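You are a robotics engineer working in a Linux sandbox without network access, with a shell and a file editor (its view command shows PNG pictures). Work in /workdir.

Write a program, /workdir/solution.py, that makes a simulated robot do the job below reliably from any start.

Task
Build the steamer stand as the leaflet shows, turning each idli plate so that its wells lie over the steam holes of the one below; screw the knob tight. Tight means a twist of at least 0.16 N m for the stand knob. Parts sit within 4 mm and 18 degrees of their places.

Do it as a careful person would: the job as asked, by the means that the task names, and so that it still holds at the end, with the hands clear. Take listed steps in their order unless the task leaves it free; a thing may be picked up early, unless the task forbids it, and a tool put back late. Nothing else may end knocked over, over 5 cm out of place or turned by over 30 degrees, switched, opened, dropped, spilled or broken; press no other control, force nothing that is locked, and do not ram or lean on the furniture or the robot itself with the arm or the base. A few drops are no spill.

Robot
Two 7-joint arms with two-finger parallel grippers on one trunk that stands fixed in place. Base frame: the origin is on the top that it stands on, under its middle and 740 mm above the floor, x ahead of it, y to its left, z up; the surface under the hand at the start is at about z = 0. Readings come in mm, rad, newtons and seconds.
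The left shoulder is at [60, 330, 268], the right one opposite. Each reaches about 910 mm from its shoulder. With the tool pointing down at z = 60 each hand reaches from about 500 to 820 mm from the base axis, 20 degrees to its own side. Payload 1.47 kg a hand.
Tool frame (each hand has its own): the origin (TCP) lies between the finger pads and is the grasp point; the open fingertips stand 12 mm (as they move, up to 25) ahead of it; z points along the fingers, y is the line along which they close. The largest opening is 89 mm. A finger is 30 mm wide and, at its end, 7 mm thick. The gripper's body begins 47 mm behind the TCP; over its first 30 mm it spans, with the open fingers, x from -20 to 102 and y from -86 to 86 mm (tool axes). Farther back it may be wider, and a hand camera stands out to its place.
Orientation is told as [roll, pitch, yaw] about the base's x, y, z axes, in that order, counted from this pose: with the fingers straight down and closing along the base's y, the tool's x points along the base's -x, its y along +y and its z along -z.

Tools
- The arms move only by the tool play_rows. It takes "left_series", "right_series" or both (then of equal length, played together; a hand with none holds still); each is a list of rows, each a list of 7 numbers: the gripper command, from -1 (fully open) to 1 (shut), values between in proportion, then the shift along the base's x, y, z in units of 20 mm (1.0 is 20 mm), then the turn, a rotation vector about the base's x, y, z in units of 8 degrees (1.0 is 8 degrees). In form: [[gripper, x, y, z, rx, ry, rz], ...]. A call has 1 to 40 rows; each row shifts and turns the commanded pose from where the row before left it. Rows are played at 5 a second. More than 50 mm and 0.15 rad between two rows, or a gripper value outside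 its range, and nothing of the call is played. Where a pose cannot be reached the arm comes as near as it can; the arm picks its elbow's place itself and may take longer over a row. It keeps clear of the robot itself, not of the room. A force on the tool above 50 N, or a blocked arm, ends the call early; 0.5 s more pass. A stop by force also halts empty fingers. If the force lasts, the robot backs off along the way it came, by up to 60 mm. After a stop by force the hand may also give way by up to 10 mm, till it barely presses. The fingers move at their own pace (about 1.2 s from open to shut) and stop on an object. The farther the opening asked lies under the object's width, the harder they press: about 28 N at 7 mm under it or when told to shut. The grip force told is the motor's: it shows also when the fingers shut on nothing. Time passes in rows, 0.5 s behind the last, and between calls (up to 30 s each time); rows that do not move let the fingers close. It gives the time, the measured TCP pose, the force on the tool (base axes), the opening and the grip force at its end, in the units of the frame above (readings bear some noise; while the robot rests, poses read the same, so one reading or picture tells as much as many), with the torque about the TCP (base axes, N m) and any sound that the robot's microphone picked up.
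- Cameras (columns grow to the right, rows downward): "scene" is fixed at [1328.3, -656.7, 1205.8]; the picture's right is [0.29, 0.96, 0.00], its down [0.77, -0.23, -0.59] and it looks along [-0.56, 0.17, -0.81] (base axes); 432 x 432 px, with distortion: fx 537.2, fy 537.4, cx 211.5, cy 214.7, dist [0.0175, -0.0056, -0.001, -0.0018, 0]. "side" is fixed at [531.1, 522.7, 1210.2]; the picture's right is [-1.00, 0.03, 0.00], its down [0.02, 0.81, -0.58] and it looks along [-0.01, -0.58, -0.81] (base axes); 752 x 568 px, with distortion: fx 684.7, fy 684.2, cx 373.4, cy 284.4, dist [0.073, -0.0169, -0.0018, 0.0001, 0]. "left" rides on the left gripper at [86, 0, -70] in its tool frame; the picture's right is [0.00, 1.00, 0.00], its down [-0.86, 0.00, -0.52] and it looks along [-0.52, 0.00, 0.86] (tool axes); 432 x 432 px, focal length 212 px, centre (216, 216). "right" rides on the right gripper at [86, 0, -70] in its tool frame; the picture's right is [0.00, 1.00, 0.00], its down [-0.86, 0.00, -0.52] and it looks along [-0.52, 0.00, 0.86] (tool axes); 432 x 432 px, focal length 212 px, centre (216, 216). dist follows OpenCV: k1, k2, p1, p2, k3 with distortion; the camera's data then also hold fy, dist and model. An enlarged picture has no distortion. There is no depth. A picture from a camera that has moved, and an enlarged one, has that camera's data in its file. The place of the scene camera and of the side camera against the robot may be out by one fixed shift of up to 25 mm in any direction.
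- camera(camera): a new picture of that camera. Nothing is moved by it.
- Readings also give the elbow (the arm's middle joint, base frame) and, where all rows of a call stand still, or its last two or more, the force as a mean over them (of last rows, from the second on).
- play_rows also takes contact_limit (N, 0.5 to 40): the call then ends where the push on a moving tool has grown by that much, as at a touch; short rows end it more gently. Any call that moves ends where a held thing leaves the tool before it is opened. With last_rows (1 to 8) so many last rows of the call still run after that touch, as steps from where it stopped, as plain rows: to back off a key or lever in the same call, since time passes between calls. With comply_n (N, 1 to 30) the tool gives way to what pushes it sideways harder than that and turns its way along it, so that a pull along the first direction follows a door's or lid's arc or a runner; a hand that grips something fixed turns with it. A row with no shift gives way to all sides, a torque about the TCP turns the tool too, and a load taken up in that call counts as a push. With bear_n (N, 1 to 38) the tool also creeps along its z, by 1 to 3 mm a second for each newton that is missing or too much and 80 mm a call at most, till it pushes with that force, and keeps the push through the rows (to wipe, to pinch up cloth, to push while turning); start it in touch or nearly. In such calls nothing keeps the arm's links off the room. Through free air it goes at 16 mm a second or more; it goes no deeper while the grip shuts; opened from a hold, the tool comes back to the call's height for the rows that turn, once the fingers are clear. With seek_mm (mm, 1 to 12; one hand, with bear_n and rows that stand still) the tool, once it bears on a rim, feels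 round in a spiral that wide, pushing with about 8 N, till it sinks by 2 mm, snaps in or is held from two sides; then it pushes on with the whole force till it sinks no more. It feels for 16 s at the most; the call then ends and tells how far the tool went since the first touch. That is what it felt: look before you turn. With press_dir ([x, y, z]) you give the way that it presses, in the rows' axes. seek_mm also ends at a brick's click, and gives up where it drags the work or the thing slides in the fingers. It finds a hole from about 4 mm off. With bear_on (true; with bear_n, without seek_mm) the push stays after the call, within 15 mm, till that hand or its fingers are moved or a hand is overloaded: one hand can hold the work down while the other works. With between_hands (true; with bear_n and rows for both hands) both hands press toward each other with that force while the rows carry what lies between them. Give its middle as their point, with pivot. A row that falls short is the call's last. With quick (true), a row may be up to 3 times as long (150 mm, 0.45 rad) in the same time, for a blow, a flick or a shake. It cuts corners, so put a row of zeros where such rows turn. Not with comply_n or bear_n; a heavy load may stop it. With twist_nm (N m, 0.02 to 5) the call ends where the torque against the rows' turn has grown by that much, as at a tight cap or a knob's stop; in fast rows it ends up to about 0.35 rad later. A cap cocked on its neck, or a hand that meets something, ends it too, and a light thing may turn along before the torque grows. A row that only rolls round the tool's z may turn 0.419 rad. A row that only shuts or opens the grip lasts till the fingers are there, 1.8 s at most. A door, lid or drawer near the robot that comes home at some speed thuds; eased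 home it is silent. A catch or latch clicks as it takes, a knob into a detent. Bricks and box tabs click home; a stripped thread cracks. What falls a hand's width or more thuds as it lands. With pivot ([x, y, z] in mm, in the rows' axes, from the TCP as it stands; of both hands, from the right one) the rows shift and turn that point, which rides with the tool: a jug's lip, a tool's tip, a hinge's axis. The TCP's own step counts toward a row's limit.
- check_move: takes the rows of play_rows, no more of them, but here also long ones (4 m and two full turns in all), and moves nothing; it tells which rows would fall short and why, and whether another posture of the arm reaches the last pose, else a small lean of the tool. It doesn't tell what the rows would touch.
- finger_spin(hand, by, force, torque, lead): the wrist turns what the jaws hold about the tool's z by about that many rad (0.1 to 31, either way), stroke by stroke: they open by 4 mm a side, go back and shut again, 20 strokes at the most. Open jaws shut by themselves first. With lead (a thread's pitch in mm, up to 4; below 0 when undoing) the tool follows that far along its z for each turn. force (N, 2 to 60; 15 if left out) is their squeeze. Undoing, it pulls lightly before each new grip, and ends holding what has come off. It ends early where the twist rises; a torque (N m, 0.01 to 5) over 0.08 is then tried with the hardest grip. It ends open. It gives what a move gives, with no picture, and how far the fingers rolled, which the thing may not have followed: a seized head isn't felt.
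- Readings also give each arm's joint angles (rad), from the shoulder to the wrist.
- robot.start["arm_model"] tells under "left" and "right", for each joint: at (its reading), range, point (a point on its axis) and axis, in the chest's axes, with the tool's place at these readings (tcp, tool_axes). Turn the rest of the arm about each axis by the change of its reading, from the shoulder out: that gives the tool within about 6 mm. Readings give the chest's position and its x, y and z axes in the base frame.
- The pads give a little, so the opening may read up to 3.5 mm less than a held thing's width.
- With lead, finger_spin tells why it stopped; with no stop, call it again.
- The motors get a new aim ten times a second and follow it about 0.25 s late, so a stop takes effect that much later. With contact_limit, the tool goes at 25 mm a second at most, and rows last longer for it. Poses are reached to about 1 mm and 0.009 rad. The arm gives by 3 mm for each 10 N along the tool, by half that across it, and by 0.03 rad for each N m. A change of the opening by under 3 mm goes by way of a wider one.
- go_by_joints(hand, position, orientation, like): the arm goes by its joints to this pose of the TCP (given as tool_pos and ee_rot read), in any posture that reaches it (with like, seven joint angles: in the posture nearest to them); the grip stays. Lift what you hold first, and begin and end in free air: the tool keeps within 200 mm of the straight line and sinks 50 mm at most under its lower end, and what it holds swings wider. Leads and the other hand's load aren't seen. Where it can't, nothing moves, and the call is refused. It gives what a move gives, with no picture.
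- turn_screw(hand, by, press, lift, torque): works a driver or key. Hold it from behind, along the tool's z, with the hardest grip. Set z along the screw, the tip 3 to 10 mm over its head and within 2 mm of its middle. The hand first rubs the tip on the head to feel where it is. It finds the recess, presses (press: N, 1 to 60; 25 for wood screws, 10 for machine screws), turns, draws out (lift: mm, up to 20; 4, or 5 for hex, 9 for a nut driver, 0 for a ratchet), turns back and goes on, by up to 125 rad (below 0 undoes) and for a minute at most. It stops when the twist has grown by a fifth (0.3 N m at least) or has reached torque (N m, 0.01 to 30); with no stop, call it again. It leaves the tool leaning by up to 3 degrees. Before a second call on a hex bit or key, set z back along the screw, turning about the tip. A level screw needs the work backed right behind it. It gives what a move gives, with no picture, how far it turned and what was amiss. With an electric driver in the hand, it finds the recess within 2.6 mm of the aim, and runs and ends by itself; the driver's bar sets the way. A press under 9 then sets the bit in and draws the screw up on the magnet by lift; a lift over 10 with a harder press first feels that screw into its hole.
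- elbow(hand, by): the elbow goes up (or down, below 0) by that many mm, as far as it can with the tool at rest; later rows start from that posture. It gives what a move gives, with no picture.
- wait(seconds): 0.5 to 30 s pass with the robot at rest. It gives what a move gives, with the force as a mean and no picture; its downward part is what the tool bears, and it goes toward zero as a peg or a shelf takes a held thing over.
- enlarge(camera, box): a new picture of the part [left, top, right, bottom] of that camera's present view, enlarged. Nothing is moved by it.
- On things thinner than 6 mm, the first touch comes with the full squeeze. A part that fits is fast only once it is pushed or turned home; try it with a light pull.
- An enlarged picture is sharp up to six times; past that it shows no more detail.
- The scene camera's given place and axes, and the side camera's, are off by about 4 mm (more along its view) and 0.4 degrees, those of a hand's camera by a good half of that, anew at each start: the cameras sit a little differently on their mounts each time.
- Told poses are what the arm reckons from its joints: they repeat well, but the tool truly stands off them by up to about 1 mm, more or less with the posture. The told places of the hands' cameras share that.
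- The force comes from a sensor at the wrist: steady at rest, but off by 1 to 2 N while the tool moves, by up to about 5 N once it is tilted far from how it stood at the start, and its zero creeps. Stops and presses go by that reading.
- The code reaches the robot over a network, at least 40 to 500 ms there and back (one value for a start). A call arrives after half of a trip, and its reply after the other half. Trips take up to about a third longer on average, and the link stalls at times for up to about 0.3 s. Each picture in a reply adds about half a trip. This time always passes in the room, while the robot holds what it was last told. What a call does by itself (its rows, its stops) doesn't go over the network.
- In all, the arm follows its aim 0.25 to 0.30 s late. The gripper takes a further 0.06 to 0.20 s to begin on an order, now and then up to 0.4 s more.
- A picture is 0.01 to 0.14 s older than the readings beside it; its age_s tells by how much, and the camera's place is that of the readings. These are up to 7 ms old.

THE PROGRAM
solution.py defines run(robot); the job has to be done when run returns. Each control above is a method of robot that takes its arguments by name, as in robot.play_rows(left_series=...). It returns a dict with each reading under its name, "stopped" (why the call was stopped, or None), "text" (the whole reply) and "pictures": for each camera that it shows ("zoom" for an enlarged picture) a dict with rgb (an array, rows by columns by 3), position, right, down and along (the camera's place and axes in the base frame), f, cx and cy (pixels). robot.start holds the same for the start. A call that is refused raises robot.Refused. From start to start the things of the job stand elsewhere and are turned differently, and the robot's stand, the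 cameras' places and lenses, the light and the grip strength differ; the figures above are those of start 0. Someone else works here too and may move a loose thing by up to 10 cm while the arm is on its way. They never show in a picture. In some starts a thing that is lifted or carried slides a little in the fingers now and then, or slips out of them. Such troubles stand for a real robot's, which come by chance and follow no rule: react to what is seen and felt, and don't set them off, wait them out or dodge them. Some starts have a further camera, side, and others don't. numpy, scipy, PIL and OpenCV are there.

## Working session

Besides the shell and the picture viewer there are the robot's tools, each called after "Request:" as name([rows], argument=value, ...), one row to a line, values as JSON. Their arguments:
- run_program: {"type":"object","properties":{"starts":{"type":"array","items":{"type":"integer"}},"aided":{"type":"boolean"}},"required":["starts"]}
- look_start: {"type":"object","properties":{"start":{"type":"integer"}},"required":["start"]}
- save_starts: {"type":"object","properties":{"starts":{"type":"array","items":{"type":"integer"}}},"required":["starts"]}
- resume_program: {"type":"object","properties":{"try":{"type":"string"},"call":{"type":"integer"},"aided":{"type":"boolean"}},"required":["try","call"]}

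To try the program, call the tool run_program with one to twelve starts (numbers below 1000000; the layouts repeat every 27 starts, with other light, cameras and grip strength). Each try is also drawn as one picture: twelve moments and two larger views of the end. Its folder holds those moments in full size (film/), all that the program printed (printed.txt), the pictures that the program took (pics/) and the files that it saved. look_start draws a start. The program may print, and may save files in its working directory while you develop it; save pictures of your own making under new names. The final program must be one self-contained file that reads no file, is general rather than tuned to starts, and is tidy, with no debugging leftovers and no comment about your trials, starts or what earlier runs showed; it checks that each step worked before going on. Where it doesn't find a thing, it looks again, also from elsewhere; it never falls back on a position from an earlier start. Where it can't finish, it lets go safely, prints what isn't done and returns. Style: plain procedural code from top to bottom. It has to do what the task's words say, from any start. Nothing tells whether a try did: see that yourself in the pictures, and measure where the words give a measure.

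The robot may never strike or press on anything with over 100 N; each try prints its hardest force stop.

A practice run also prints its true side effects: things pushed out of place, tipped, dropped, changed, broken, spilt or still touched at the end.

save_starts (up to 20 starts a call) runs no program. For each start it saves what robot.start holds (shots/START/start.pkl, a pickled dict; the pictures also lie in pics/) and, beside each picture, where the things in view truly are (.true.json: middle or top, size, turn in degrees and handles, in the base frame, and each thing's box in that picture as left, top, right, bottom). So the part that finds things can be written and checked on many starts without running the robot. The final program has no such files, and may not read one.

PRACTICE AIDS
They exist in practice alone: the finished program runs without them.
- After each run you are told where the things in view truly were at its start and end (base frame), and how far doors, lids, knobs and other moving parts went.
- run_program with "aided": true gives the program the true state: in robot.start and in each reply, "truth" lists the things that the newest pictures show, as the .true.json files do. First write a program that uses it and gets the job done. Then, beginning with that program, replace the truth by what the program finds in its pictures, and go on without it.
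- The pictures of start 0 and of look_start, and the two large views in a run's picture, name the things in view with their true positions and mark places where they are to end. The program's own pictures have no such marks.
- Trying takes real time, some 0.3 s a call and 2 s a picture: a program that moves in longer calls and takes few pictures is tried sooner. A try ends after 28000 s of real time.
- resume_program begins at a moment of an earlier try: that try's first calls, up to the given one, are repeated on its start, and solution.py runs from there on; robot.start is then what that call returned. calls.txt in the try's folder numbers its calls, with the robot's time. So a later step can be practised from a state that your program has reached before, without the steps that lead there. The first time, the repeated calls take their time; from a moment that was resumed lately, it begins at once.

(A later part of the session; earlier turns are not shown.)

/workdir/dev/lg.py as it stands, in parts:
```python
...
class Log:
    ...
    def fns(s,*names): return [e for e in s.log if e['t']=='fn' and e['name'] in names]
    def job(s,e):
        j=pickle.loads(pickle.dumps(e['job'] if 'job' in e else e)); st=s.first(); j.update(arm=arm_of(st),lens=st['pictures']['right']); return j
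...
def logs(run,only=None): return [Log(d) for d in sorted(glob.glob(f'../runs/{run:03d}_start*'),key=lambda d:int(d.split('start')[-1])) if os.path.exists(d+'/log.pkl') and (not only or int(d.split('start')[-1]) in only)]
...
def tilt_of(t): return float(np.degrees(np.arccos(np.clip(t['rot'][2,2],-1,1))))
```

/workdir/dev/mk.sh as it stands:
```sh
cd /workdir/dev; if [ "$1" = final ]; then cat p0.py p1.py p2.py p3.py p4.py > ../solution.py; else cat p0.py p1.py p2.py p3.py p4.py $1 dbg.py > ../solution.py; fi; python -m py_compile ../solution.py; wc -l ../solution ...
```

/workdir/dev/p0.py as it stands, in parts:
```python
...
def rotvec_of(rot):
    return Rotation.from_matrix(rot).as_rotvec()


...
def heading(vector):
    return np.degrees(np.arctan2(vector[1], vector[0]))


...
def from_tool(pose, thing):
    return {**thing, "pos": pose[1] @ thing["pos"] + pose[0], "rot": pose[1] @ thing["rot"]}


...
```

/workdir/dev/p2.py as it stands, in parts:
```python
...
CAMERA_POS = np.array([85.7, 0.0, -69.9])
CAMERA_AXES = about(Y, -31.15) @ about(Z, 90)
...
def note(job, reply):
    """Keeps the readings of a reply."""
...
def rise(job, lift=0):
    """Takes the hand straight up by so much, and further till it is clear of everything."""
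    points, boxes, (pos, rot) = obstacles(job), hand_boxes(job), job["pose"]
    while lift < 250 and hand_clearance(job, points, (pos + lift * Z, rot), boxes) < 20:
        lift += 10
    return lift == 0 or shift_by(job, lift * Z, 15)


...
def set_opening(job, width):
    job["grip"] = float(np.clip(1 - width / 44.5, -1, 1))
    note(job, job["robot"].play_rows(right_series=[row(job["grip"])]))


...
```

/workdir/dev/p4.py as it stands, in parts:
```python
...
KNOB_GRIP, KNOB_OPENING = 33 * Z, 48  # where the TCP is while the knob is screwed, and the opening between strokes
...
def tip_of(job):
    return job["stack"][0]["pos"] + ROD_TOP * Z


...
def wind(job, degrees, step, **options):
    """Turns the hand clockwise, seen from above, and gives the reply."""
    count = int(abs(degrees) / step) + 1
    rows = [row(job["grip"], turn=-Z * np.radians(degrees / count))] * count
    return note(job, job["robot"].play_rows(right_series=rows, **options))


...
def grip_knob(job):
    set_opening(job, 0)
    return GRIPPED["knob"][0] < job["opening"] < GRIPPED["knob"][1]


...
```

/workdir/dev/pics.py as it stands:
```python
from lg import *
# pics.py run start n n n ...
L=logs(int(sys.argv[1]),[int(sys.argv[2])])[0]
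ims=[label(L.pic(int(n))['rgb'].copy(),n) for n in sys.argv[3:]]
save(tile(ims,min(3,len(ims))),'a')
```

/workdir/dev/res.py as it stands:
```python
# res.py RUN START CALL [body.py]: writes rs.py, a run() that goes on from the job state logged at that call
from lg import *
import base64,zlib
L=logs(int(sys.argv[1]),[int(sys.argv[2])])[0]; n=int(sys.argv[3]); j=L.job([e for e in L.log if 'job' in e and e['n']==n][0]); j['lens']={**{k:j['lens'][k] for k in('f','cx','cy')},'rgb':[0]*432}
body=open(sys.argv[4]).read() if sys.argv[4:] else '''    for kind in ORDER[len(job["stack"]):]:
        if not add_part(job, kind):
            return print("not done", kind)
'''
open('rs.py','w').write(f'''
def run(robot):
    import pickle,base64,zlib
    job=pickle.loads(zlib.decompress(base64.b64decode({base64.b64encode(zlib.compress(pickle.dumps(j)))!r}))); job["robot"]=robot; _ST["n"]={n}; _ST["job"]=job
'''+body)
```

```bash
cd /workdir/dev && cat > t31.py <<'E'
from lg import *
for L in logs(21,[165,167,178,184]):
    print(L.name,[ (round(heading(e['out']['rot'][:,0])%120),e['n']) for e in L.fns('part_on_seat') if e['args'][1]=='idli' and e['out']])
    for e in L.fns('stroke','start_knob'):
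        c=[L.calls[n] for n in range(e['n']+1,e['end']+1) if 'twist_nm' in L.calls[n]['kw']][0]
        o=c['out']; p=L.calls[c['n']-1]['out']
        print('  ',c['n'],o['right_tool_pos'],o['right_force'],o['right_ft_torque'],o['right_joint angles'][6],o['right_opening'],o['stopped'])
    print(c['out']['text'])
E
python t31.py
```

```text
165 [(60, 180), (120, 235), (60, 285), (119, 336)]
   384 [537.1, -359.4, 241.5] [-2.2, 2.2, 5.3] [0.02, 0.02, 0.03] 2.69 31.9 None
   397 [541.2, -361.5, 240.7] [3.4, -1.1, 6.2] [0.06, 0.12, 0.03] 2.681 31.9 None
   402 [537.6, -358.3, 239.9] [-2.0, 2.8, 5.9] [-0.02, 0.08, 0.04] 2.686 31.9 None
   407 [540.6, -360.3, 239.5] [3.7, -0.5, 6.2] [0.0, 0.12, 0.03] 2.683 31.9 None
   412 [537.9, -359.9, 237.6] [-3.6, 0.5, 5.1] [0.03, 0.02, 0.03] 2.683 31.9 None
   417 [539.3, -359.5, 236.8] [2.4, 0.0, 4.6] [0.01, -0.12, 0.02] 2.681 31.9 None
   422 [538.5, -360.0, 234.6] [-0.8, -0.4, 6.2] [0.04, 0.08, 0.02] 2.684 31.9 None
   427 [538.9, -360.0, 233.8] [-0.6, -0.3, 6.1] [0.07, 0.06, 0.03] 2.679 31.9 None
   432 [538.9, -360.0, 234.4] [-0.7, 0.2, 0.5] [0.06, -0.07, -0.1] -0.96 31.9 stopped in row 9 (right hand): the torque grew by the amount asked; the commanded pose is now the measured one
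clock: 705.0
left_tool_pos: [379.4, 379.8, 339.5]
left_ee_rot: [-0.004, -0.002, 0.595]
left_force: [0.2, 0.4, -0.1]
left_ft_torque: [-0.06, 0.06, -0.03]
left_opening: 88.9
left_grasp_force: 0.1
left_joint angles: [0.096, -0.541, -0.187, 2.211, -0.094, 1.461, -2.601]
left_elbow: [-45.0, 350.1, 545.9]
right_tool_pos: [538.9, -360.0, 234.4]
right_ee_rot: [0.002, -0.002, -2.243]
right_force: [-0.7, 0.2, 0.5]
right_ft_torque: [0.06, -0.07, -0.1]
right_opening: 31.9
right_grasp_force: 25.0
right_joint angles: [-0.045, 0.03, -0.016, 1.988, -0.002, 1.122, -0.96]
right_elbow: [121.0, -333.9, 558.9]
right joints allow a turn about the tool's z of: [4.014, -2.094]
chest position: [0.1, 0.1, 267.8]
chest axes: [[1.0, 0.0, 0.0], [0.0, 1.0, 0.0], [0.0, 0.0, 1.0]]
stopped in row 9 (right hand): the torque grew by the amount asked; the commanded pose is now the measured one
167 [(105, 246), (45, 394), (106, 446), (45, 536)]
   624 [490.1, -336.0, 242.0] [-2.2, 2.6, 4.1] [0.05, 0.06, 0.02] 2.84 32.6 None
   637 [493.5, -335.8, 241.0] [3.6, -1.0, 5.1] [-0.01, 0.08, 0.03] 2.438 32.0 None
   642 [491.4, -333.4, 239.0] [0.0, 3.4, 5.5] [0.03, 0.17, 0.03] 2.443 32.0 None
   647 [493.5, -334.9, 239.8] [3.4, 0.1, 6.4] [-0.04, 0.16, 0.01] 2.447 32.0 None
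   652 [491.8, -336.3, 237.6] [-0.3, -0.7, 7.2] [0.12, 0.25, 0.01] 2.442 32.0 None
   657 [491.4, -336.9, 235.9] [-0.5, -1.9, 6.5] [0.06, 0.18, 0.02] 2.442 32.0 None
   662 [491.5, -336.9, 235.8] [1.5, 0.0, 5.6] [0.12, 0.17, 0.03] 2.438 32.0 None
   667 [489.7, -338.3, 235.0] [-1.3, -3.0, 5.7] [-0.14, 0.2, 0.03] 2.44 32.0 None
   672 [491.4, -335.6, 235.0] [-0.3, -0.6, 0.8] [0.06, 0.06, -0.12] -1.173 32.0 stopped in row 9 (right hand): the torque grew by the amount asked; the commanded pose is now the measured one
clock: 1089.3
left_tool_pos: [380.6, 379.5, 339.7]
left_ee_rot: [-0.002, -0.004, 0.6]
left_force: [0.2, 0.1, -0.4]
left_ft_torque: [0.0, 0.03, -0.02]
left_opening: 89.0
left_grasp_force: 0.0
left_joint angles: [0.164, -0.545, -0.234, 2.208, -0.122, 1.463, -2.566]
left_elbow: [-45.0, 360.0, 544.9]
right_tool_pos: [491.4, -335.6, 235.0]
right_ee_rot: [0.009, 0.002, -1.972]
right_force: [-0.3, -0.6, 0.8]
right_ft_torque: [0.06, 0.06, -0.12]
right_opening: 32.0
right_grasp_force: 27.6
right_joint angles: [0.059, -0.134, -0.068, 2.171, -0.012, 1.098, -1.173]
right_elbow: [73.1, -332.8, 565.0]
right joints allow a turn about the tool's z of: [4.189, -1.92]
chest position: [0.0, 0.2, 268.0]
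chest axes: [[1.0, 0.0, 0.0], [0.0, 1.0, 0.0], [0.0, 0.0, 1.0]]
stopped in row 9 (right hand): the torque grew by the amount asked; the commanded pose is now the measured one
178 [(90, 177), (33, 228), (93, 279), (33, 332)]
   380 [551.9, -328.6, 241.8] [-3.4, 0.8, 4.8] [0.0, -0.05, 0.03] 1.684 32.0 None
   393 [552.3, -328.7, 239.2] [-3.2, 0.5, 6.5] [0.07, 0.0, 0.02] 2.485 32.8 None
   398 [552.3, -328.8, 239.9] [-2.5, 0.5, 5.2] [0.01, -0.06, 0.03] 2.487 32.8 None
   403 [552.9, -328.7, 238.1] [-2.3, -0.2, 5.2] [0.03, 0.03, 0.02] 2.491 32.8 None
   408 [552.3, -329.0, 237.2] [-2.3, 0.0, 7.4] [0.01, 0.03, 0.02] 2.489 32.8 None
   413 [552.3, -329.5, 236.6] [-1.2, 0.6, 5.7] [0.06, 0.01, 0.02] 2.485 32.8 None
   418 [552.7, -329.1, 235.4] [-4.5, 0.3, 6.2] [0.05, 0.03, 0.02] 2.484 32.8 None
   423 [552.2, -329.6, 234.0] [-2.6, -0.5, 5.8] [0.0, 0.0, 0.03] 2.489 32.8 None
   428 [552.7, -328.6, 233.8] [-0.5, -0.2, -0.4] [0.04, -0.02, -0.09] -1.548 32.4 stopped in row 7 (right hand): the torque grew by the amount asked; the commanded pose is now the measured one
clock: 747.8
left_tool_pos: [380.0, 380.6, 339.3]
left_ee_rot: [0.006, 0.0, 0.6]
left_force: [-0.4, -0.6, -0.1]
left_ft_torque: [0.1, -0.07, 0.0]
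left_opening: 88.8
left_grasp_force: 0.0
left_joint angles: [0.091, -0.532, -0.182, 2.204, -0.096, 1.466, -2.597]
left_elbow: [-42.8, 348.7, 547.3]
right_tool_pos: [552.7, -328.6, 233.8]
right_ee_rot: [0.0, -0.004, -1.585]
right_force: [-0.5, -0.2, -0.4]
right_ft_torque: [0.04, -0.02, -0.09]
right_opening: 32.4
right_grasp_force: 22.1
right_joint angles: [-0.044, 0.073, 0.049, 1.937, -0.007, 1.129, -1.548]
right_elbow: [134.1, -331.1, 555.9]
right joints allow a turn about the tool's z of: [4.538, -1.396]
chest position: [0.0, 0.0, 268.1]
chest axes: [[1.0, 0.0, 0.0], [0.0, 1.0, 0.0], [0.0, 0.0, 1.0]]
stopped in row 7 (right hand): the torque grew by the amount asked; the commanded pose is now the measured one
184 [(30, 228), (89, 279), (29, 330), (89, 381)]
   427 [510.0, -315.0, 241.2] [-4.8, 0.6, 6.5] [-0.02, 0.03, 0.05] 2.684 31.9 None
   440 [509.0, -316.6, 239.3] [-1.4, -0.3, 5.9] [-0.01, -0.17, 0.05] 1.993 32.8 None
   445 [509.6, -315.6, 238.9] [0.2, 1.1, 6.2] [-0.03, 0.12, 0.05] 1.995 32.8 None
   450 [509.3, -316.3, 237.2] [0.5, -1.5, 4.6] [-0.01, 0.13, 0.05] 1.997 32.8 None
   455 [509.5, -315.4, 236.5] [-0.2, 0.1, 5.9] [-0.03, 0.04, 0.06] 1.995 32.8 None
   460 [509.7, -316.2, 235.3] [-1.3, -1.4, 5.6] [0.0, 0.09, 0.05] 1.991 32.8 None
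   465 [509.2, -316.4, 234.8] [-1.4, -1.7, 5.2] [-0.04, 0.12, 0.05] 1.993 32.8 None
   470 [509.5, -316.3, 233.6] [-1.9, -0.9, 5.7] [0.0, 0.08, 0.05] 1.988 32.8 None
   475 [508.8, -315.0, 234.1] [-1.1, 0.2, 0.3] [-0.01, -0.02, -0.12] -2.098 32.8 stopped in row 6 (right hand): the torque grew by the amount asked; the commanded pose is now the measured one
clock: 789.3
left_tool_pos: [379.3, 379.5, 339.7]
left_ee_rot: [0.0, -0.001, 0.595]
left_force: [0.5, 0.6, 0.7]
left_ft_torque: [-0.09, 0.06, 0.0]
left_opening: 88.7
left_grasp_force: 0.0
left_joint angles: [0.429, -0.595, -0.419, 2.204, -0.232, 1.492, -2.452]
left_elbow: [-44.1, 401.0, 538.2]
right_tool_pos: [508.8, -315.0, 234.1]
right_ee_rot: [0.003, 0.002, -1.009]
right_force: [-1.1, 0.2, 0.3]
right_ft_torque: [-0.01, -0.02, -0.12]
right_opening: 32.8
right_grasp_force: 19.6
right_joint angles: [0.077, -0.072, -0.042, 2.103, 0.0, 1.108, -2.098]
right_elbow: [91.9, -330.0, 563.9]
right joints allow a turn about the tool's z of: [5.061, -0.873]
chest position: [-0.0, 0.1, 268.0]
chest axes: [[1.0, 0.0, 0.0], [0.0, 1.0, 0.0], [0.0, 0.0, 1.0]]
stopped in row 6 (right hand): the torque grew by the amount asked; the commanded pose is now the measured one
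```

```bash
cd /workdir/dev && python tr.py 21 184 473 482 | cut -c1-150; cat > b2.py <<'E'
    def tr():
        T=robot.camera(camera="scene")["truth"]
        return ' '.join(f"{t['name'][-5:]} {t.get('turn',t.get('yaw'))} z{t['centre'][2]}" for t in T if t['name'] in('stand knob','steamer stand') or (t['name']=='idli plate' and t['centre'][2]>175))
    print([t for t in robot.camera(camera="scene")["truth"] if 'knob' in t['name']])
    idle = robot.wait(seconds=0.5)["right_ft_torque"][2]
    grip_knob(job); z0=job['pose'][0][2]; j0=job['joints'][6]
    for k in range(16):
        r=wind(job,4,1.5,bear_n=8)
        print('%.1f° dz%.1f'%(np.degrees(job['joints'][6]-j0),z0-job['pose'][0][2]),r['right_force'],'T%.2f'%(r['right_ft_torque'][2]-idle),job['opening'],r['right_grasp_force'],tr())
    set_opening(job,KNOB_OPENING); print(tr()); rise(job,60)
E
python - <<'E'
import os; os.chdir('/workdir/dev')
from lg import *
L=logs(21,[184])[0]; print(L.fns('twist_home')[0]['n'])
E
python res.py 21 184 478 b2.py && sh mk.sh rs.py
```

```text
473 786s play 2 (508.4,-315.6,234.3) F(0.0,0.1,-0.6) T 0.01 j7 -2.714 o 48.1 
  473 stroke False 
474 787s play 1 (508.7,-315.1,234.4) F(0.6,1.2,-0.5) o 32.8 
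475 789s play 33 bear_n=6 twist_n=0.09 (508.8,-315.0,234.1) F(-1.1,0.2,0.3) T -0.12 j7 -2.098 o 32.8 stopped in row 6 (right hand): the torque grew by
476 791s play 1 (508.9,-315.0,234.1) F(0.0,0.3,-0.5) T 0.02 j7 -2.107 o 48.1 
477 792s play 2 (509.6,-314.6,233.9) F(0.0,0.1,-1.0) T 0.02 j7 -2.894 o 48.1 
478 793s play 2 (508.8,-315.8,233.9) F(0.2,0.0,-0.3) T 0.01 j7 -2.892 o 48.1 
  478 twist_home 0.25 
479 794s wait  seconds=0.5 (508.8,-315.7,233.8) F(0.3,0.1,-0.2) T 0.02 j7 -2.892 o 48.1 
480 797s play 1 (508.8,-315.8,233.8) F(0.4,-0.3,-0.3) o 31.9 
481 798s play 3 bear_n=20 (510.9,-314.0,233.9) F(-6.5,1.2,18.2) o 31.9 
482 800s play 3 bear_n=20 (511.7,-314.0,229.7) F(-0.3,2.0,12.4) o 31.9 
478
1566 ../solution.py
```

Request:
resume_program(try="021_start184", call=478, aided=true)

```text
start 184: the program ran to its end; ended at 830 s after 38 calls; force stops 0; side effects: none; picture: runs/022_start184/film.png
truly, at the start (base frame, mm): steamer stand middle [511.0, -313.0, 107.0], turned 143.0 degrees; dhokla pan middle [890.0, -553.0, 20.0], turned -161.0 degrees; short spacer middle [717.0, -337.0, 19.0], turned -131.0 degrees; dhokla pan middle [731.0, -678.0, 23.0], turned -60.0 degrees; long spacer middle [647.0, -228.0, 13.0], turned -14.0 degrees; idli plate middle [559.0, -528.0, 24.0], turned 26.0 degrees; long spacer middle [752.0, -451.0, 25.0], turned -143.0 degrees; idli plate middle [312.0, -243.0, 24.0], turned -174.0 degrees; long spacer middle [374.0, -361.0, 13.0], turned -97.0 degrees; idli plate middle [190.0, -125.0, 24.0], turned -129.0 degrees; long spacer middle [675.0, -282.0, 25.0], turned 132.0 degrees; idli plate middle [320.0, 32.0, 24.0], turned 129.0 degrees; short spacer middle [612.0, -347.0, 19.0], turned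 58.0 degrees; stand knob middle [455.0, -68.0, 25.0], turned -135.0 degrees; pan board middle [685.0, -506.0, 6.0], turned 137.0 degrees; plate board middle [310.0, -123.0, 6.0], turned 136.0 degrees
truly, at the end (base frame, mm): steamer stand middle [511.0, -316.0, 107.0], turned 109.0 degrees; dhokla pan middle [511.0, -317.0, 61.0], turned 164.0 degrees; short spacer middle [511.0, -316.0, 193.0], turned -172.0 degrees; dhokla pan middle [511.0, -317.0, 25.0], turned -95.0 degrees; long spacer middle [512.0, -317.0, 113.0], turned -33.0 degrees; idli plate middle [511.0, -316.0, 98.0], turned -4.0 degrees; long spacer middle [511.0, -316.0, 170.0], turned 171.0 degrees; idli plate middle [511.0, -316.0, 126.0], turned 175.0 degrees; long spacer middle [511.0, -317.0, 85.0], turned -138.0 degrees; idli plate middle [511.0, -317.0, 155.0], turned -125.0 degrees; long spacer middle [511.0, -317.0, 142.0], turned 90.0 degrees; idli plate middle [511.0, -316.0, 183.0], turned 55.0 degrees; short spacer middle [512.0, -316.0, 43.0], turned 18.0 degrees; stand knob middle [511.0, -316.0, 214.0], turned -110.0 degrees; pan board middle [685.0, -506.0, 6.0], turned 137.0 degrees; steamer stand leaflet middle [252.0, -537.0, 133.0], turned 129.0 degrees
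[{'name': 'stand knob', 'centre': [510.0, -316.0, 214.0], 'size': [33.0, 33.0, 26.0], 'yaw': -57.0, 'tilt': 0, 'foot_top_z': [201.0, 227.0]}]
3.7° dz0.2 [-4.8, 0.0, 9.6] T0.15 31.9 19.8 stand 141.0 z107.0 plate 88.0 z183.0  knob -61.0 z214.0
7.6° dz0.3 [-1.6, 0.9, 7.0] T0.20 31.9 20.0 stand 141.0 z107.0 plate 88.0 z183.0  knob -64.0 z214.0
11.7° dz0.3 [-2.9, 1.2, 8.6] T0.24 31.9 19.8 stand 141.0 z107.0 plate 88.0 z183.0  knob -68.0 z214.0
15.7° dz0.3 [-2.4, 0.8, 8.8] T0.29 31.9 19.8 stand 141.0 z107.0 plate 87.0 z183.0  knob -72.0 z214.0
19.7° dz0.4 [0.1, 1.3, 7.8] T0.30 31.9 20.0 stand 140.0 z107.0 plate 87.0 z183.0  knob -76.0 z214.0
23.4° dz0.4 [0.2, 0.8, 7.6] T0.37 31.9 19.8 stand 139.0 z107.0 plate 86.0 z183.0  knob -80.0 z214.0
27.4° dz0.5 [0.2, 0.9, 7.8] T0.33 31.9 20.0 stand 135.0 z107.0 plate 82.0 z183.0  knob -83.0 z214.0
31.4° dz0.5 [0.3, 0.2, 7.6] T0.37 31.9 19.8 stand 132.0 z107.0 plate 78.0 z183.0  knob -87.0 z214.0
35.6° dz0.6 [1.3, -0.5, 7.3] T0.37 31.9 20.0 stand 128.0 z107.0 plate 74.0 z183.0  knob -91.0 z214.0
39.7° dz0.6 [3.0, 0.3, 7.2] T0.20 31.9 19.8 stand 124.0 z107.0 plate 70.0 z183.0  knob -95.0 z214.0
43.5° dz0.6 [2.2, 0.4, 7.5] T0.25 31.9 20.3 stand 120.0 z107.0 plate 67.0 z183.0  knob -99.0 z214.0
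47.3° dz0.6 [-0.7, -0.6, 8.2] T0.38 31.9 19.7 stand 117.0 z107.0 plate 63.0 z183.0  knob -102.0 z214.0
51.2° dz0.7 [-0.2, 0.4, 7.9] T0.33 31.9 19.8 stand 113.0 z107.0 plate 59.0 z183.0  knob -106.0 z214.0
55.2° dz0.8 [-0.3, 0.4, 8.1] T0.38 31.9 20.0 stand 110.0 z107.0 plate 56.0 z183.0  knob -109.0 z214.0
59.4° dz1.2 [1.7, 0.2, 7.1] T0.30 32.5 19.7 stand 109.0 z107.0 plate 55.0 z183.0  knob -110.0 z214.0
63.5° dz1.8 [-0.4, 0.8, 7.8] T0.29 32.8 20.3 stand 109.0 z107.0 plate 55.0 z183.0  knob -110.0 z214.0
stand 109.0 z107.0 plate 55.0 z183.0  knob -110.0 z214.0

clock 829.8 calls 516 cpu 2
```

```bash
cd /workdir/dev && cat > t32.py <<'E'
from lg import *
f1=lambda v:'('+','.join(f'{x:.1f}' for x in v)+')'
for run in map(int,sys.argv[1:]):
  for L in logs(run):
    th=L.fns('thread')
    for i,e in enumerate(th):
        if e['out'] and (i==0 or th[i-1]['out']): continue
        j=L.job(e); c=L.calls[e['n']+3]; o=c['out']
        if 'right_tool_pos' not in o: continue
        note(j,o); h=from_tool(j['pose'],j['held'])
        nx=[x for x in L.log if x['t']=='fn' and x['name'] in('rise','slide_down','start_knob') and x['n']>=e['n']+3][0]; k=L.job(nx)
        h2=from_tool(k['pose'],k['held']) if k['held'] else None
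        print(L.name,e['n'],j['held']['kind'],e['out'],'off',f1(e['args'][2][:2]),'pred',f1(h['pos']-tip_of(j)),'tilt %.1f'%tilt_of(h),'seen',h2 and f1(h2['pos']-tip_of(j)),h2 and 'tilt %.1f'%tilt_of(h2),'F',f1(o['right_force']),(o['stopped'] or '')[11:17],(o['stopped'] or '')[60:110])
E
python t32.py 20 21; python pics.py 21 167 461 462 466 506 583 593
```

```text
142 368 idli False off (0.0,0.0) pred (0.3,0.1,-6.4) tilt 0.4 seen (0.3,-0.3,-2.5) tilt 3.3 F (-0.8,1.1,-0.3)  
142 378 idli True off (0.0,0.0) pred (0.0,0.0,-7.0) tilt 0.1 seen (0.2,-0.3,-5.4) tilt 1.2 F (-0.3,1.0,0.0)  
154 251 long False off (0.0,0.0) pred (-0.4,-0.8,-2.7) tilt 0.2 seen (-0.3,-1.6,-2.9) tilt 0.2 F (-1.1,-0.4,-0.8) row 9   by as much as was asked; the commanded pose now l
154 261 long True off (0.0,0.0) pred (-0.5,-0.1,-6.6) tilt 0.3 seen (-0.4,-0.6,-6.6) tilt 0.1 F (-0.2,-2.5,0.2)  
167 462 long False off (0.0,0.0) pred (-0.4,1.0,-1.1) tilt 0.4 seen (0.6,-0.6,-2.0) tilt 1.4 F (-0.4,0.3,0.5) row 8   by as much as was asked; the commanded pose now l
167 472 long False off (0.0,0.0) pred (0.1,0.1,-2.6) tilt 0.2 seen (0.9,-0.5,-2.8) tilt 0.2 F (-0.3,-0.2,0.2) row 9   by as much as was asked; the commanded pose now l
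167 482 long False off (1.8,0.0) pred (0.9,-0.1,-1.6) tilt 0.3 seen (1.4,-0.6,-1.7) tilt 0.4 F (-0.7,-0.6,0.3) row 7   by as much as was asked; the commanded pose now l
167 492 long False off (0.0,1.8) pred (-0.1,1.6,-2.1) tilt 0.2 seen (0.7,1.1,-2.2) tilt 0.2 F (-0.2,-1.3,0.9) row 8   by as much as was asked; the commanded pose now l
167 502 long True off (-1.8,0.0) pred (-1.6,-0.2,-7.2) tilt 0.4 seen (-0.9,-0.5,-7.0) tilt 0.4 F (2.6,-0.6,0.5)  
167 579 knob False off (0.0,0.0) pred (1.0,-0.1,0.0) tilt 0.2 seen (1.4,-0.3,-0.0) tilt 0.2 F (0.1,-0.5,1.1) row 7   by as much as was asked; the commanded pose now l
167 589 knob False off (0.0,0.0) pred (0.7,0.4,0.2) tilt 0.1 seen (1.5,0.1,-0.1) tilt 0.4 F (0.1,-0.5,1.1) row 6   by as much as was asked; the commanded pose now l
167 599 knob False off (1.8,0.0) pred (2.5,0.1,0.2) tilt 0.4 seen (2.9,-0.1,0.0) tilt 0.6 F (0.3,-0.5,1.2) row 7   by as much as was asked; the commanded pose now l
167 609 knob False off (0.0,1.8) pred (-0.4,2.0,0.1) tilt 0.2 seen (0.4,1.8,-0.0) tilt 0.3 F (0.0,-0.3,1.5) row 6   by as much as was asked; the commanded pose now l
167 619 knob True off (-1.8,0.0) pred (-1.9,-0.2,-4.1) tilt 0.3 seen (-1.2,-0.7,-4.1) tilt 0.5 F (2.2,-0.3,0.2)  
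177 375 knob False off (0.0,0.0) pred (0.2,0.0,-1.9) tilt 0.2 seen (-0.3,0.4,-1.9) tilt 0.3 F (0.7,-0.6,1.7)  
177 385 knob True off (0.0,0.0) pred (0.9,-0.4,-3.0) tilt 0.3 seen (0.4,0.2,-3.0) tilt 0.3 F (-0.4,0.2,0.0)  
185 220 idli False off (0.0,0.0) pred (0.0,0.6,-5.2) tilt 0.3 seen (3.8,-2.1,1.7) tilt 9.1 F (0.0,-0.3,1.5)  
185 295 idli True off (0.0,0.0) pred (-0.0,0.1,-6.5) tilt 0.4 seen (-0.1,-0.4,-6.6) tilt 0.4 F (0.3,-0.3,-0.2)  
```

View /workdir/view/a.png

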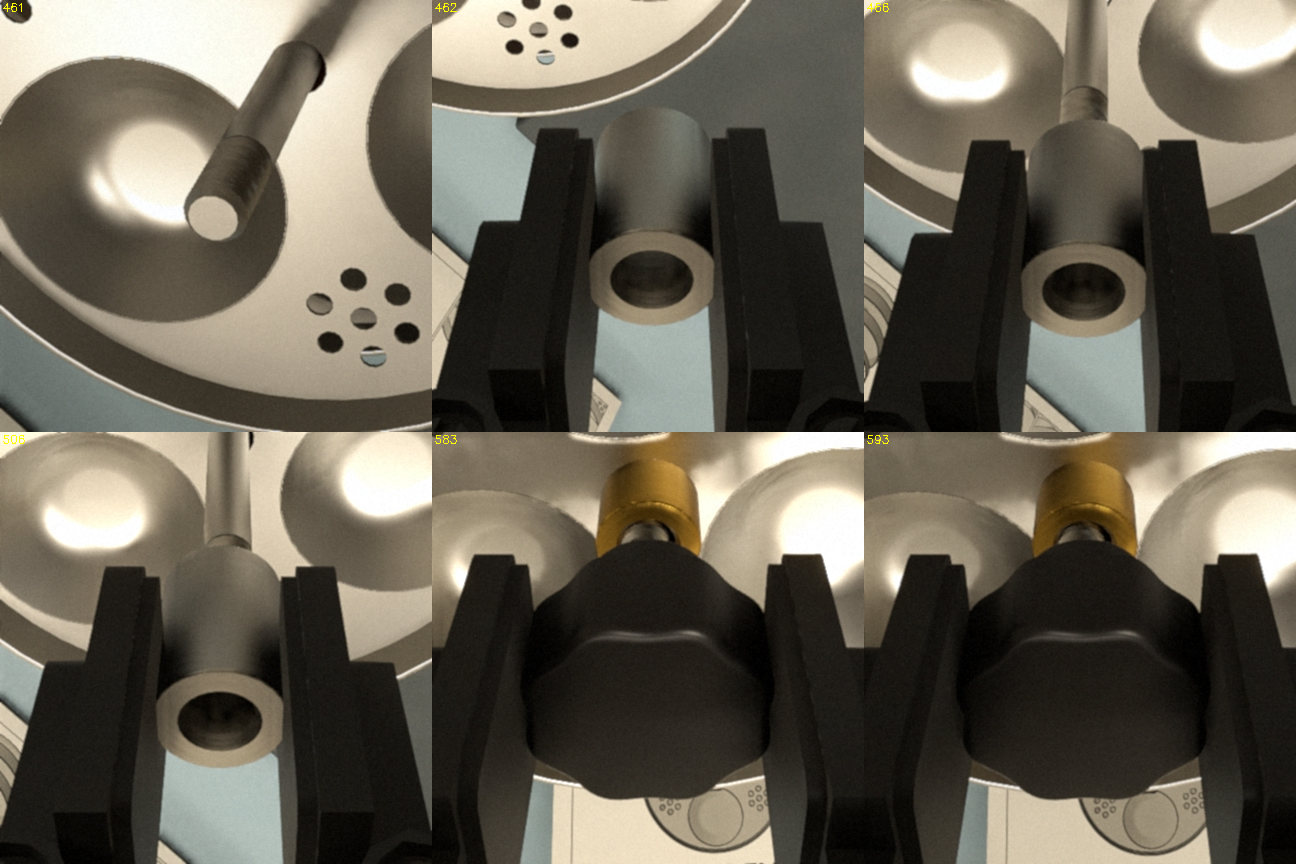

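```bash
cd /workdir/dev && cat > t33.py <<'E'
from lg import *
f1=lambda v:'('+','.join(f'{x:5.2f}' for x in v)+')'
for run in map(int,sys.argv[1:]):
  for L in logs(run):
    j={}; D=[];W=[];A=[]
    for n,c in L.calls.items():
        if 'pic' in c and 'pose' in j:
            p=c['pic']; rot=Rotation.from_matrix(np.column_stack([p["right"],p["down"],p["along"]])@CAMERA_AXES.T).as_matrix(); pos=p['position']-rot@CAMERA_POS
            D.append((pos-j['pose'][0])@rot); W.append(pos-j['pose'][0]); A.append(np.degrees(rotvec_of(j['pose'][1].T@rot)))
            if L.name=='167' and 455<n<480: print(n,f1(W[-1]),f1(A[-1]))
        elif 'right_tool_pos' in c['out']: note(j,c['out'])
    print(L.name,'tool',f1(np.mean(D,0)),f1(np.std(D,0)),'world',f1(np.mean(W,0)),f1(np.std(W,0)),'rot',f1(np.mean(A,0)),f1(np.std(A,0)))
L=logs(21,[167])[0]
for e in L.log:
    if e['t']=='fn' and e['name'] in('thread','rise','slide_down','plan_threading') and 455<e['n']<625 and e['job']['held']:
        h=e['job']['held']; print(e['n'],e['name'],h['kind'],f1(h['pos']),f1(np.degrees(h['rot'][:2,2])),'yaw %.0f'%heading(e['job']['pose'][1][:,0]),f1(e['job']['stack'][0]['pos']))
print(e.get('job',L.end)['mount'])
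E
python t33.py 21
```

```text
165 tool ( 0.01, 0.02, 0.03) ( 0.37, 0.30, 0.26) world (-0.07,-0.32, 0.01) ( 0.23, 0.24, 0.27) rot (-0.02, 0.01, 0.07) ( 0.07, 0.05, 0.07)
457 ( 0.51,-0.13, 0.06) (-0.02,-0.11,-0.07)
459 ( 0.24,-0.03,-0.16) (-0.04,-0.02, 0.00)
461 ( 0.57,-0.35, 0.01) (-0.08,-0.12,-0.01)
462 ( 0.58,-0.35, 0.11) (-0.08,-0.12,-0.02)
466 ( 0.82,-0.44,-0.42) (-0.10,-0.01,-0.02)
469 ( 0.36,-0.95,-0.29) (-0.04, 0.22, 0.05)
471 ( 0.56,-0.15,-0.07) (-0.06,-0.02,-0.00)
472 ( 0.53,-0.15,-0.28) (-0.04,-0.02, 0.00)
476 ( 0.68,-0.35, 0.01) (-0.04,-0.12,-0.12)
479 ( 0.74,-0.45, 0.02) (-0.03,-0.12,-0.13)
167 tool ( 0.31, 0.04, 0.30) ( 0.39, 0.46, 0.31) world ( 0.55,-0.23,-0.24) ( 0.27, 0.29, 0.27) rot (-0.03, 0.04,-0.02) ( 0.06, 0.07, 0.05)
171 tool ( 0.09,-0.22,-0.05) ( 0.32, 0.29, 0.32) world ( 0.11, 0.34,-0.02) ( 0.28, 0.26, 0.28) rot (-0.07,-0.00,-0.04) ( 0.09, 0.11, 0.06)
172 tool ( 0.28,-0.05, 0.18) ( 0.31, 0.47, 0.34) world ( 0.54, 0.12,-0.23) ( 0.24, 0.22, 0.31) rot (-0.03,-0.01,-0.03) ( 0.05, 0.06, 0.07)
173 tool ( 0.12, 0.15, 0.03) ( 0.25, 0.37, 0.23) world ( 0.38, 0.00,-0.03) ( 0.25, 0.19, 0.21) rot (-0.00,-0.01,-0.01) ( 0.05, 0.07, 0.05)
175 tool (-0.19,-0.01, 0.08) ( 0.44, 0.38, 0.37) world (-0.44, 0.06,-0.15) ( 0.25, 0.31, 0.37) rot ( 0.00,-0.02, 0.07) ( 0.07, 0.07, 0.07)
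177 tool (-0.07,-0.23,-0.03) ( 0.44, 0.47, 0.33) world (-0.27, 0.48,-0.02) ( 0.31, 0.32, 0.27) rot (-0.01,-0.02, 0.04) ( 0.07, 0.08, 0.07)
178 tool ( 0.07, 0.11, 0.18) ( 0.40, 0.28, 0.24) world ( 0.23,-0.33,-0.13) ( 0.23, 0.22, 0.25) rot ( 0.01, 0.00,-0.01) ( 0.07, 0.07, 0.04)
180 tool ( 0.19, 0.08, 0.02) ( 0.39, 0.47, 0.30) world ( 0.53, 0.03, 0.00) ( 0.27, 0.27, 0.28) rot (-0.03,-0.07, 0.10) ( 0.10, 0.10, 0.07)
182 tool (-0.12,-0.39, 0.01) ( 0.34, 0.30, 0.31) world ( 0.17, 0.49,-0.04) ( 0.22, 0.24, 0.29) rot (-0.04,-0.05, 0.06) ( 0.09, 0.09, 0.07)
184 tool ( 0.01, 0.18, 0.11) ( 0.44, 0.39, 0.33) world (-0.25,-0.37,-0.15) ( 0.30, 0.31, 0.29) rot ( 0.00,-0.04, 0.13) ( 0.07, 0.07, 0.06)
185 tool (-0.13, 0.26, 0.03) ( 0.33, 0.43, 0.31) world (-0.29,-0.29,-0.06) ( 0.28, 0.38, 0.29) rot (-0.05, 0.01,-0.14) ( 0.11, 0.07, 0.07)
457 plan_threading long ( 0.32,-0.08,34.58) (-0.35, 0.18) yaw 90 (489.75,-335.96,-0.05)
457 plan_threading long ( 0.32,-0.08,34.58) (-0.35, 0.18) yaw 90 (489.75,-335.96,-0.05)
462 thread long ( 2.04,-0.00,35.02) (-1.20, 0.13) yaw 97 (489.78,-335.72,-0.05)
466 rise long ( 0.94,-0.02,35.54) (-0.05, 0.14) yaw 97 (489.78,-335.72,-0.05)
467 plan_threading long ( 0.94,-0.02,35.54) (-0.05, 0.14) yaw 97 (489.78,-335.72,-0.05)
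472 thread long ( 0.83,-0.04,35.66) (-0.09, 0.14) yaw 97 (489.73,-335.50,-0.05)
476 rise long ( 0.63, 0.01,35.85) (-0.12, 0.06) yaw 98 (489.73,-335.50,-0.05)
477 plan_threading long ( 0.63, 0.01,35.85) (-0.12, 0.06) yaw 97 (489.73,-335.50,-0.05)
482 thread long ( 0.67,-0.06,35.95) (-0.33, 0.15) yaw 97 (489.86,-335.67,-0.05)
486 rise long ( 0.50,-0.03,36.04) (-0.26, 0.13) yaw 97 (489.86,-335.67,-0.05)
487 plan_threading long ( 0.50,-0.03,36.04) (-0.26, 0.13) yaw 97 (489.86,-335.67,-0.05)
492 thread long ( 0.52,-0.02,36.10) (-0.38, 0.11) yaw 97 (489.69,-335.73,-0.05)
496 rise long ( 0.38,-0.00,36.19) (-0.35, 0.08) yaw 97 (489.69,-335.73,-0.05)
497 plan_threading long ( 0.38,-0.00,36.19) (-0.35, 0.08) yaw 97 (489.69,-335.73,-0.05)
502 thread long ( 0.46, 0.03,36.16) (-0.39, 0.02) yaw 97 (489.81,-335.35,-0.05)
506 slide_down long ( 0.43, 0.03,36.16) (-0.38, 0.01) yaw 97 (489.81,-335.35,-0.05)
519 rise idli ( 0.39,67.91,28.19) ( 0.36, 0.04) yaw -13 (489.64,-335.30,-0.05)
522 plan_threading idli (-1.25,68.17,27.79) ( 0.87, 0.70) yaw -13 (489.64,-335.30,-0.05)
522 plan_threading idli (-1.25,68.17,27.79) ( 0.87, 0.70) yaw -13 (489.64,-335.30,-0.05)
527 thread idli (-1.23,67.78,27.74) ( 0.91, 1.04) yaw -29 (490.34,-335.90,-0.05)
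531 slide_down idli (-1.53,68.26,27.38) ( 1.18, 0.22) yaw -31 (490.34,-335.90,-0.05)
544 rise short (-0.29,-0.02,28.70) ( 0.11,-0.06) yaw 0 (490.37,-335.87,-0.05)
547 plan_threading short (-0.72,-0.02,28.26) ( 0.21,-0.01) yaw 0 (490.37,-335.87,-0.05)
547 plan_threading short (-0.72,-0.02,28.26) ( 0.21,-0.01) yaw 0 (490.37,-335.87,-0.05)
552 thread short (-0.73,-0.01,28.15) ( 0.53, 0.05) yaw 8 (490.08,-335.86,-0.05)
556 slide_down short (-0.74, 0.01,28.21) ( 0.41, 0.04) yaw 8 (490.08,-335.86,-0.05)
570 rise knob ( 0.56, 0.08,33.90) ( 0.00,-0.00) yaw 8 (490.19,-336.00,-0.05)
573 plan_threading knob (-1.02, 0.15,33.74) ( 0.71,-0.09) yaw 8 (490.19,-336.00,-0.05)
573 plan_threading knob (-1.02, 0.15,33.74) ( 0.71,-0.09) yaw 8 (490.19,-336.00,-0.05)
579 thread knob (-1.11, 0.19,33.81) ( 0.73, 0.12) yaw 37 (489.90,-335.92,-0.05)
583 rise knob (-1.09,-0.00,33.77) ( 0.77, 0.23) yaw 38 (489.90,-335.92,-0.05)
584 plan_threading knob (-1.09,-0.00,33.77) ( 0.77, 0.23) yaw 38 (489.90,-335.92,-0.05)
589 thread knob (-1.08,-0.05,33.61) ( 0.98, 0.40) yaw 37 (489.97,-335.82,-0.05)
593 rise knob (-1.05,-0.08,33.72) ( 0.77, 0.46) yaw 38 (489.97,-335.82,-0.05)
594 plan_threading knob (-1.05,-0.08,33.72) ( 0.77, 0.46) yaw 38 (489.97,-335.82,-0.05)
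599 thread knob (-1.05,-0.09,33.57) ( 0.96, 0.50) yaw 38 (490.10,-335.68,-0.05)
603 rise knob (-1.09,-0.10,33.75) ( 0.75, 0.58) yaw 38 (490.10,-335.68,-0.05)
604 plan_threading knob (-1.09,-0.10,33.75) ( 0.75, 0.58) yaw 38 (490.10,-335.68,-0.05)
609 thread knob (-1.00,-0.14,33.57) ( 0.86, 0.77) yaw 38 (490.04,-336.01,-0.05)
613 rise knob (-1.02,-0.16,33.67) ( 0.71, 0.89) yaw 38 (490.04,-336.01,-0.05)
614 plan_threading knob (-1.02,-0.16,33.67) ( 0.71, 0.89) yaw 38 (490.04,-336.01,-0.05)
619 thread knob (-1.00,-0.18,33.52) ( 0.90, 0.88) yaw 38 (489.89,-335.92,-0.05)
[ 2.02 -0.67  1.78  0.    0.   -0.  ]
```

```bash
cd /workdir/dev && python tr.py 21 185 212 300 2>&1 | cut -c1-150 | grep -v enlarge | head -150; python pics.py 21 185 220 224 227 232 267 274
```

```text
212 339s play 1 (339.4,42.1,53.1) F(-0.1,-0.4,0.4) o 4.3 
  212 rise True 
213 341s play 4 (339.4,42.5,97.5) F(-0.1,-0.3,-0.5) o 4.3 
214 343s play 5 (339.4,42.4,158.6) F(0.0,-0.1,-0.6) o 4.3 
  214 measure_held True 
  215 plan_threading 119.91585248249868 
  215 place None cpu4
  215 plan_threading 119.91585248249868 
216 347s go_b  (578.6,-391.0,273.7) F(0.0,0.2,-0.6) o 4.3 
  216 sight_rod True 
  217 rod_in tip (536.4,-375.6,0.2) tilt 0 s0.72 
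218 349s play 6 (490.0,-472.0,274.4) F(0.3,-0.3,-0.3) o 4.3 
  219 rod_in tip (535.8,-375.0,0.1) tilt 0 s0.87 
  219 measure_held True 
  220 thread False 
221 353s play 5 (471.2,-388.9,258.4) F(0.0,-0.3,-0.5) o 4.3 
222 355s play 5 contact=4 (470.6,-389.5,243.8) F(0.1,-0.3,-0.4) o 4.1 
223 358s play 10 contact=6 (470.9,-388.6,235.6) F(0.0,-0.3,1.5) o 4.3 
  223 measure_held True 
  224 rise True 
225 360s play 4 (470.4,-388.7,270.0) F(-0.4,-0.3,-0.6) o 4.1 
  225 plan_threading 239.91585248249868 
226 366s go_b  (525.5,-328.7,276.2) F(0.1,-0.2,-0.4) o 4.1 
  226 sight_rod False 
  227 rod_in tip (536.6,-375.3,0.2) tilt 0 s0.78 
228 369s play 6 (641.4,-359.1,276.4) F(-0.2,-0.7,-0.7) o 4.1 
  229 rod_in tip (536.3,-376.0,0.1) tilt 0 s0.77 
  229 find_stand True 
230 372s go_b  (505.4,-264.8,351.5) F(0.3,-0.3,-0.5) o 4.1 
231 camera
  232 rod_in tip (537.3,-375.1,0.1) tilt 0 s0.81 
  233 disc_in idli (536.8,-375.4,97.1) tilt 1 s0.69 
  233 plan_threading 240.08565354661118 
234 376s go_b  (526.1,-329.3,276.4) F(0.2,-0.5,-0.6) o 4.1 
  234 sight_rod False 
  235 rod_in tip (536.4,-375.2,0.3) tilt 0 s0.79 
236 378s play 6 (644.4,-359.2,276.3) F(0.3,0.3,-0.4) o 4.1 
  237 rod_in tip (536.3,-375.9,0.1) tilt 0 s0.78 
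  237 find_stand True 
238 382s go_b  (504.9,-264.3,351.6) F(-0.2,-0.3,-0.8) o 4.1 
239 camera
  240 rod_in tip (537.3,-375.3,0.1) tilt 0 s0.81 
  241 disc_in idli (537.1,-375.2,99.3) tilt 1 s0.68 
  241 plan_threading 239.93728896480252 
242 386s go_b  (527.0,-329.4,276.6) F(0.3,-0.4,-0.5) o 4.1 
  242 sight_rod False 
  243 rod_in tip (536.5,-375.1,0.2) tilt 0 s0.79 
244 389s play 6 (643.7,-359.3,276.3) F(0.0,-0.3,-0.4) o 4.1 
  245 rod_in tip (536.2,-376.0,0.0) tilt 0 s0.77 
  245 find_stand True 
246 392s go_b  (505.1,-264.8,351.6) F(0.0,-0.6,-0.6) o 4.1 
247 camera
  248 rod_in tip (537.4,-375.3,0.1) tilt 0 s0.81 
  249 disc_in idli (537.1,-375.2,98.7) tilt 0 s0.68 
  249 plan_threading 239.97547138530916 
250 396s go_b  (527.0,-329.9,276.2) F(-0.1,0.0,-0.4) o 4.1 
  250 sight_rod False 
  251 rod_in tip (536.8,-375.2,0.2) tilt 0 s0.81 
252 398s play 6 (643.2,-358.7,275.8) F(-0.1,-0.4,-0.4) o 4.1 
  253 rod_in tip (536.3,-375.9,0.1) tilt 0 s0.80 
  253 find_stand True 
254 402s go_b  (504.3,-264.5,351.2) F(0.1,0.0,-0.5) o 4.1 
255 camera
  256 rod_in tip (537.2,-375.1,0.1) tilt 0 s0.81 
  257 disc_in idli (536.8,-375.1,98.3) tilt 0 s0.68 
  257 plan_threading 240.05234872147003 
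258 406s go_b  (526.5,-329.5,276.2) F(0.0,-0.2,-0.6) o 4.1 
  258 sight_rod False 
  259 rod_in tip (536.8,-375.5,0.2) tilt 0 s0.79 
260 408s play 6 (643.7,-358.9,276.4) F(0.3,-0.3,-0.4) o 4.1 
  261 rod_in tip (536.2,-375.9,0.1) tilt 0 s0.78 
  261 find_stand True 
262 412s go_b  (505.0,-263.7,351.3) F(-0.3,-0.5,-0.7) o 4.1 
263 camera
  264 rod_in tip (537.2,-375.3,0.1) tilt 0 s0.81 
  265 disc_in idli (536.8,-375.3,98.0) tilt 1 s0.68 
  265 set_down None 
266 415s go_b  (462.1,-14.2,124.4) F(0.0,-0.2,-0.5) o 4.1 
  266 measure_held True 
268 420s play 15 contact=5 (462.2,-14.9,58.2) F(-0.1,-0.6,0.1) o 4.1 
269 422s play 8 contact=2.5 (462.5,-14.2,55.5) F(0.3,-0.4,0.9) o 4.1 stopped in row 6 (right hand): the force on the tool changed
  269 let_go None 
270 423s play 1 (462.4,-14.3,55.4) F(-0.2,-0.4,0.2) o 15.9 
  270 rise True 
271 425s play 7 (461.8,-14.1,135.8) F(0.0,-0.5,0.2) o 15.9 
  271 inspect None 
272 428s go_b  (564.6,-378.0,295.5) F(0.2,-0.4,0.6) o 15.9 
  272 part_on_seat None 
  273 rod_in tip (536.9,-375.5,0.1) tilt 0 s0.63 
  274 disc_in idli (544.5,-374.8,114.8) tilt 8 s0.36 
275 431s go_b  (534.3,-403.2,294.8) F(0.5,-0.4,0.1) o 15.9 
  275 part_on_seat None 
  276 rod_in tip (536.4,-375.8,0.1) tilt 0 s0.71 
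  277 disc_in idli (533.2,-386.1,118.3) tilt 10 s0.34 
278 436s go_b  (539.1,-349.0,294.7) F(-0.4,-0.4,0.0) o 15.9 
  278 part_on_seat None 
  279 rod_in tip (536.6,-375.2,0.2) tilt 0 s0.77 
  280 disc_in idli (543.0,-365.2,116.1) tilt 9 s0.32 
  280 rise True 
  280 fetch True 
  280 plan_grasp idli (426.3,-62.4,11.9) cost 122 open 22 lean 15 
281 439s play 1 (539.0,-349.0,295.0) F(-0.3,-0.5,0.6) o 21.9 
282 442s go_b  (384.9,-10.5,147.1) F(0.3,-0.4,0.0) o 21.9 
  282 look_again True 
  283 disc_in idli (420.6,-65.9,22.5) tilt 1 s0.70 
  283 plan_grasp idli (420.6,-65.9,22.5) cost 127 open 22 lean 1 
  283 take True 
284 444s play 5 (393.7,-1.8,79.0) F(0.2,-0.4,0.5) o 21.9 
285 447s play 9 contact=6 (392.2,-2.9,51.1) F(-1.3,-1.1,3.9) o 21.9 
286 449s play 1 (392.6,-2.4,51.1) F(0.9,0.7,2.9) o 4.3 
  286 rise True 
287 450s play 4 (392.9,-3.3,94.2) F(0.0,-0.3,-0.7) o 4.3 
288 452s play 5 (392.3,-2.5,155.2) F(0.0,-0.6,-0.8) o 4.3 
  288 measure_held True 
  289 plan_threading 120.06153816459815 
  289 place None 
  289 plan_threading 120.06153816459815 
290 455s go_b  (391.9,-3.2,320.2) F(0.2,-0.3,-0.7) o 4.3 
291 457s go_b  (552.6,-416.0,273.6) F(0.6,-0.3,-0.6) o 4.3 
  291 sight_rod True 
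  292 rod_in tip (536.3,-375.5,0.3) tilt 0 s0.79 
293 460s play 6 (432.5,-402.5,273.8) F(0.3,-0.3,-0.8) o 4.3 
  294 rod_in tip (536.4,-374.7,0.1) tilt 0 s0.74 
  294 measure_held True 
  295 thread True 
296 463s play 5 (482.2,-333.5,259.5) F(-0.2,-0.4,-0.7) o 4.3 
297 465s play 5 contact=4 (482.3,-333.3,244.2) F(0.1,-0.3,-0.3) o 4.3 
298 468s play 10 contact=6 (482.0,-333.0,234.2) F(0.3,-0.3,-0.2) o 4.3 
  298 measure_held True 
  299 slide_down None 
300 472s play 17 contact=8 (482.1,-332.9,159.2) F(0.3,-0.6,-0.4) o 4.3 
```

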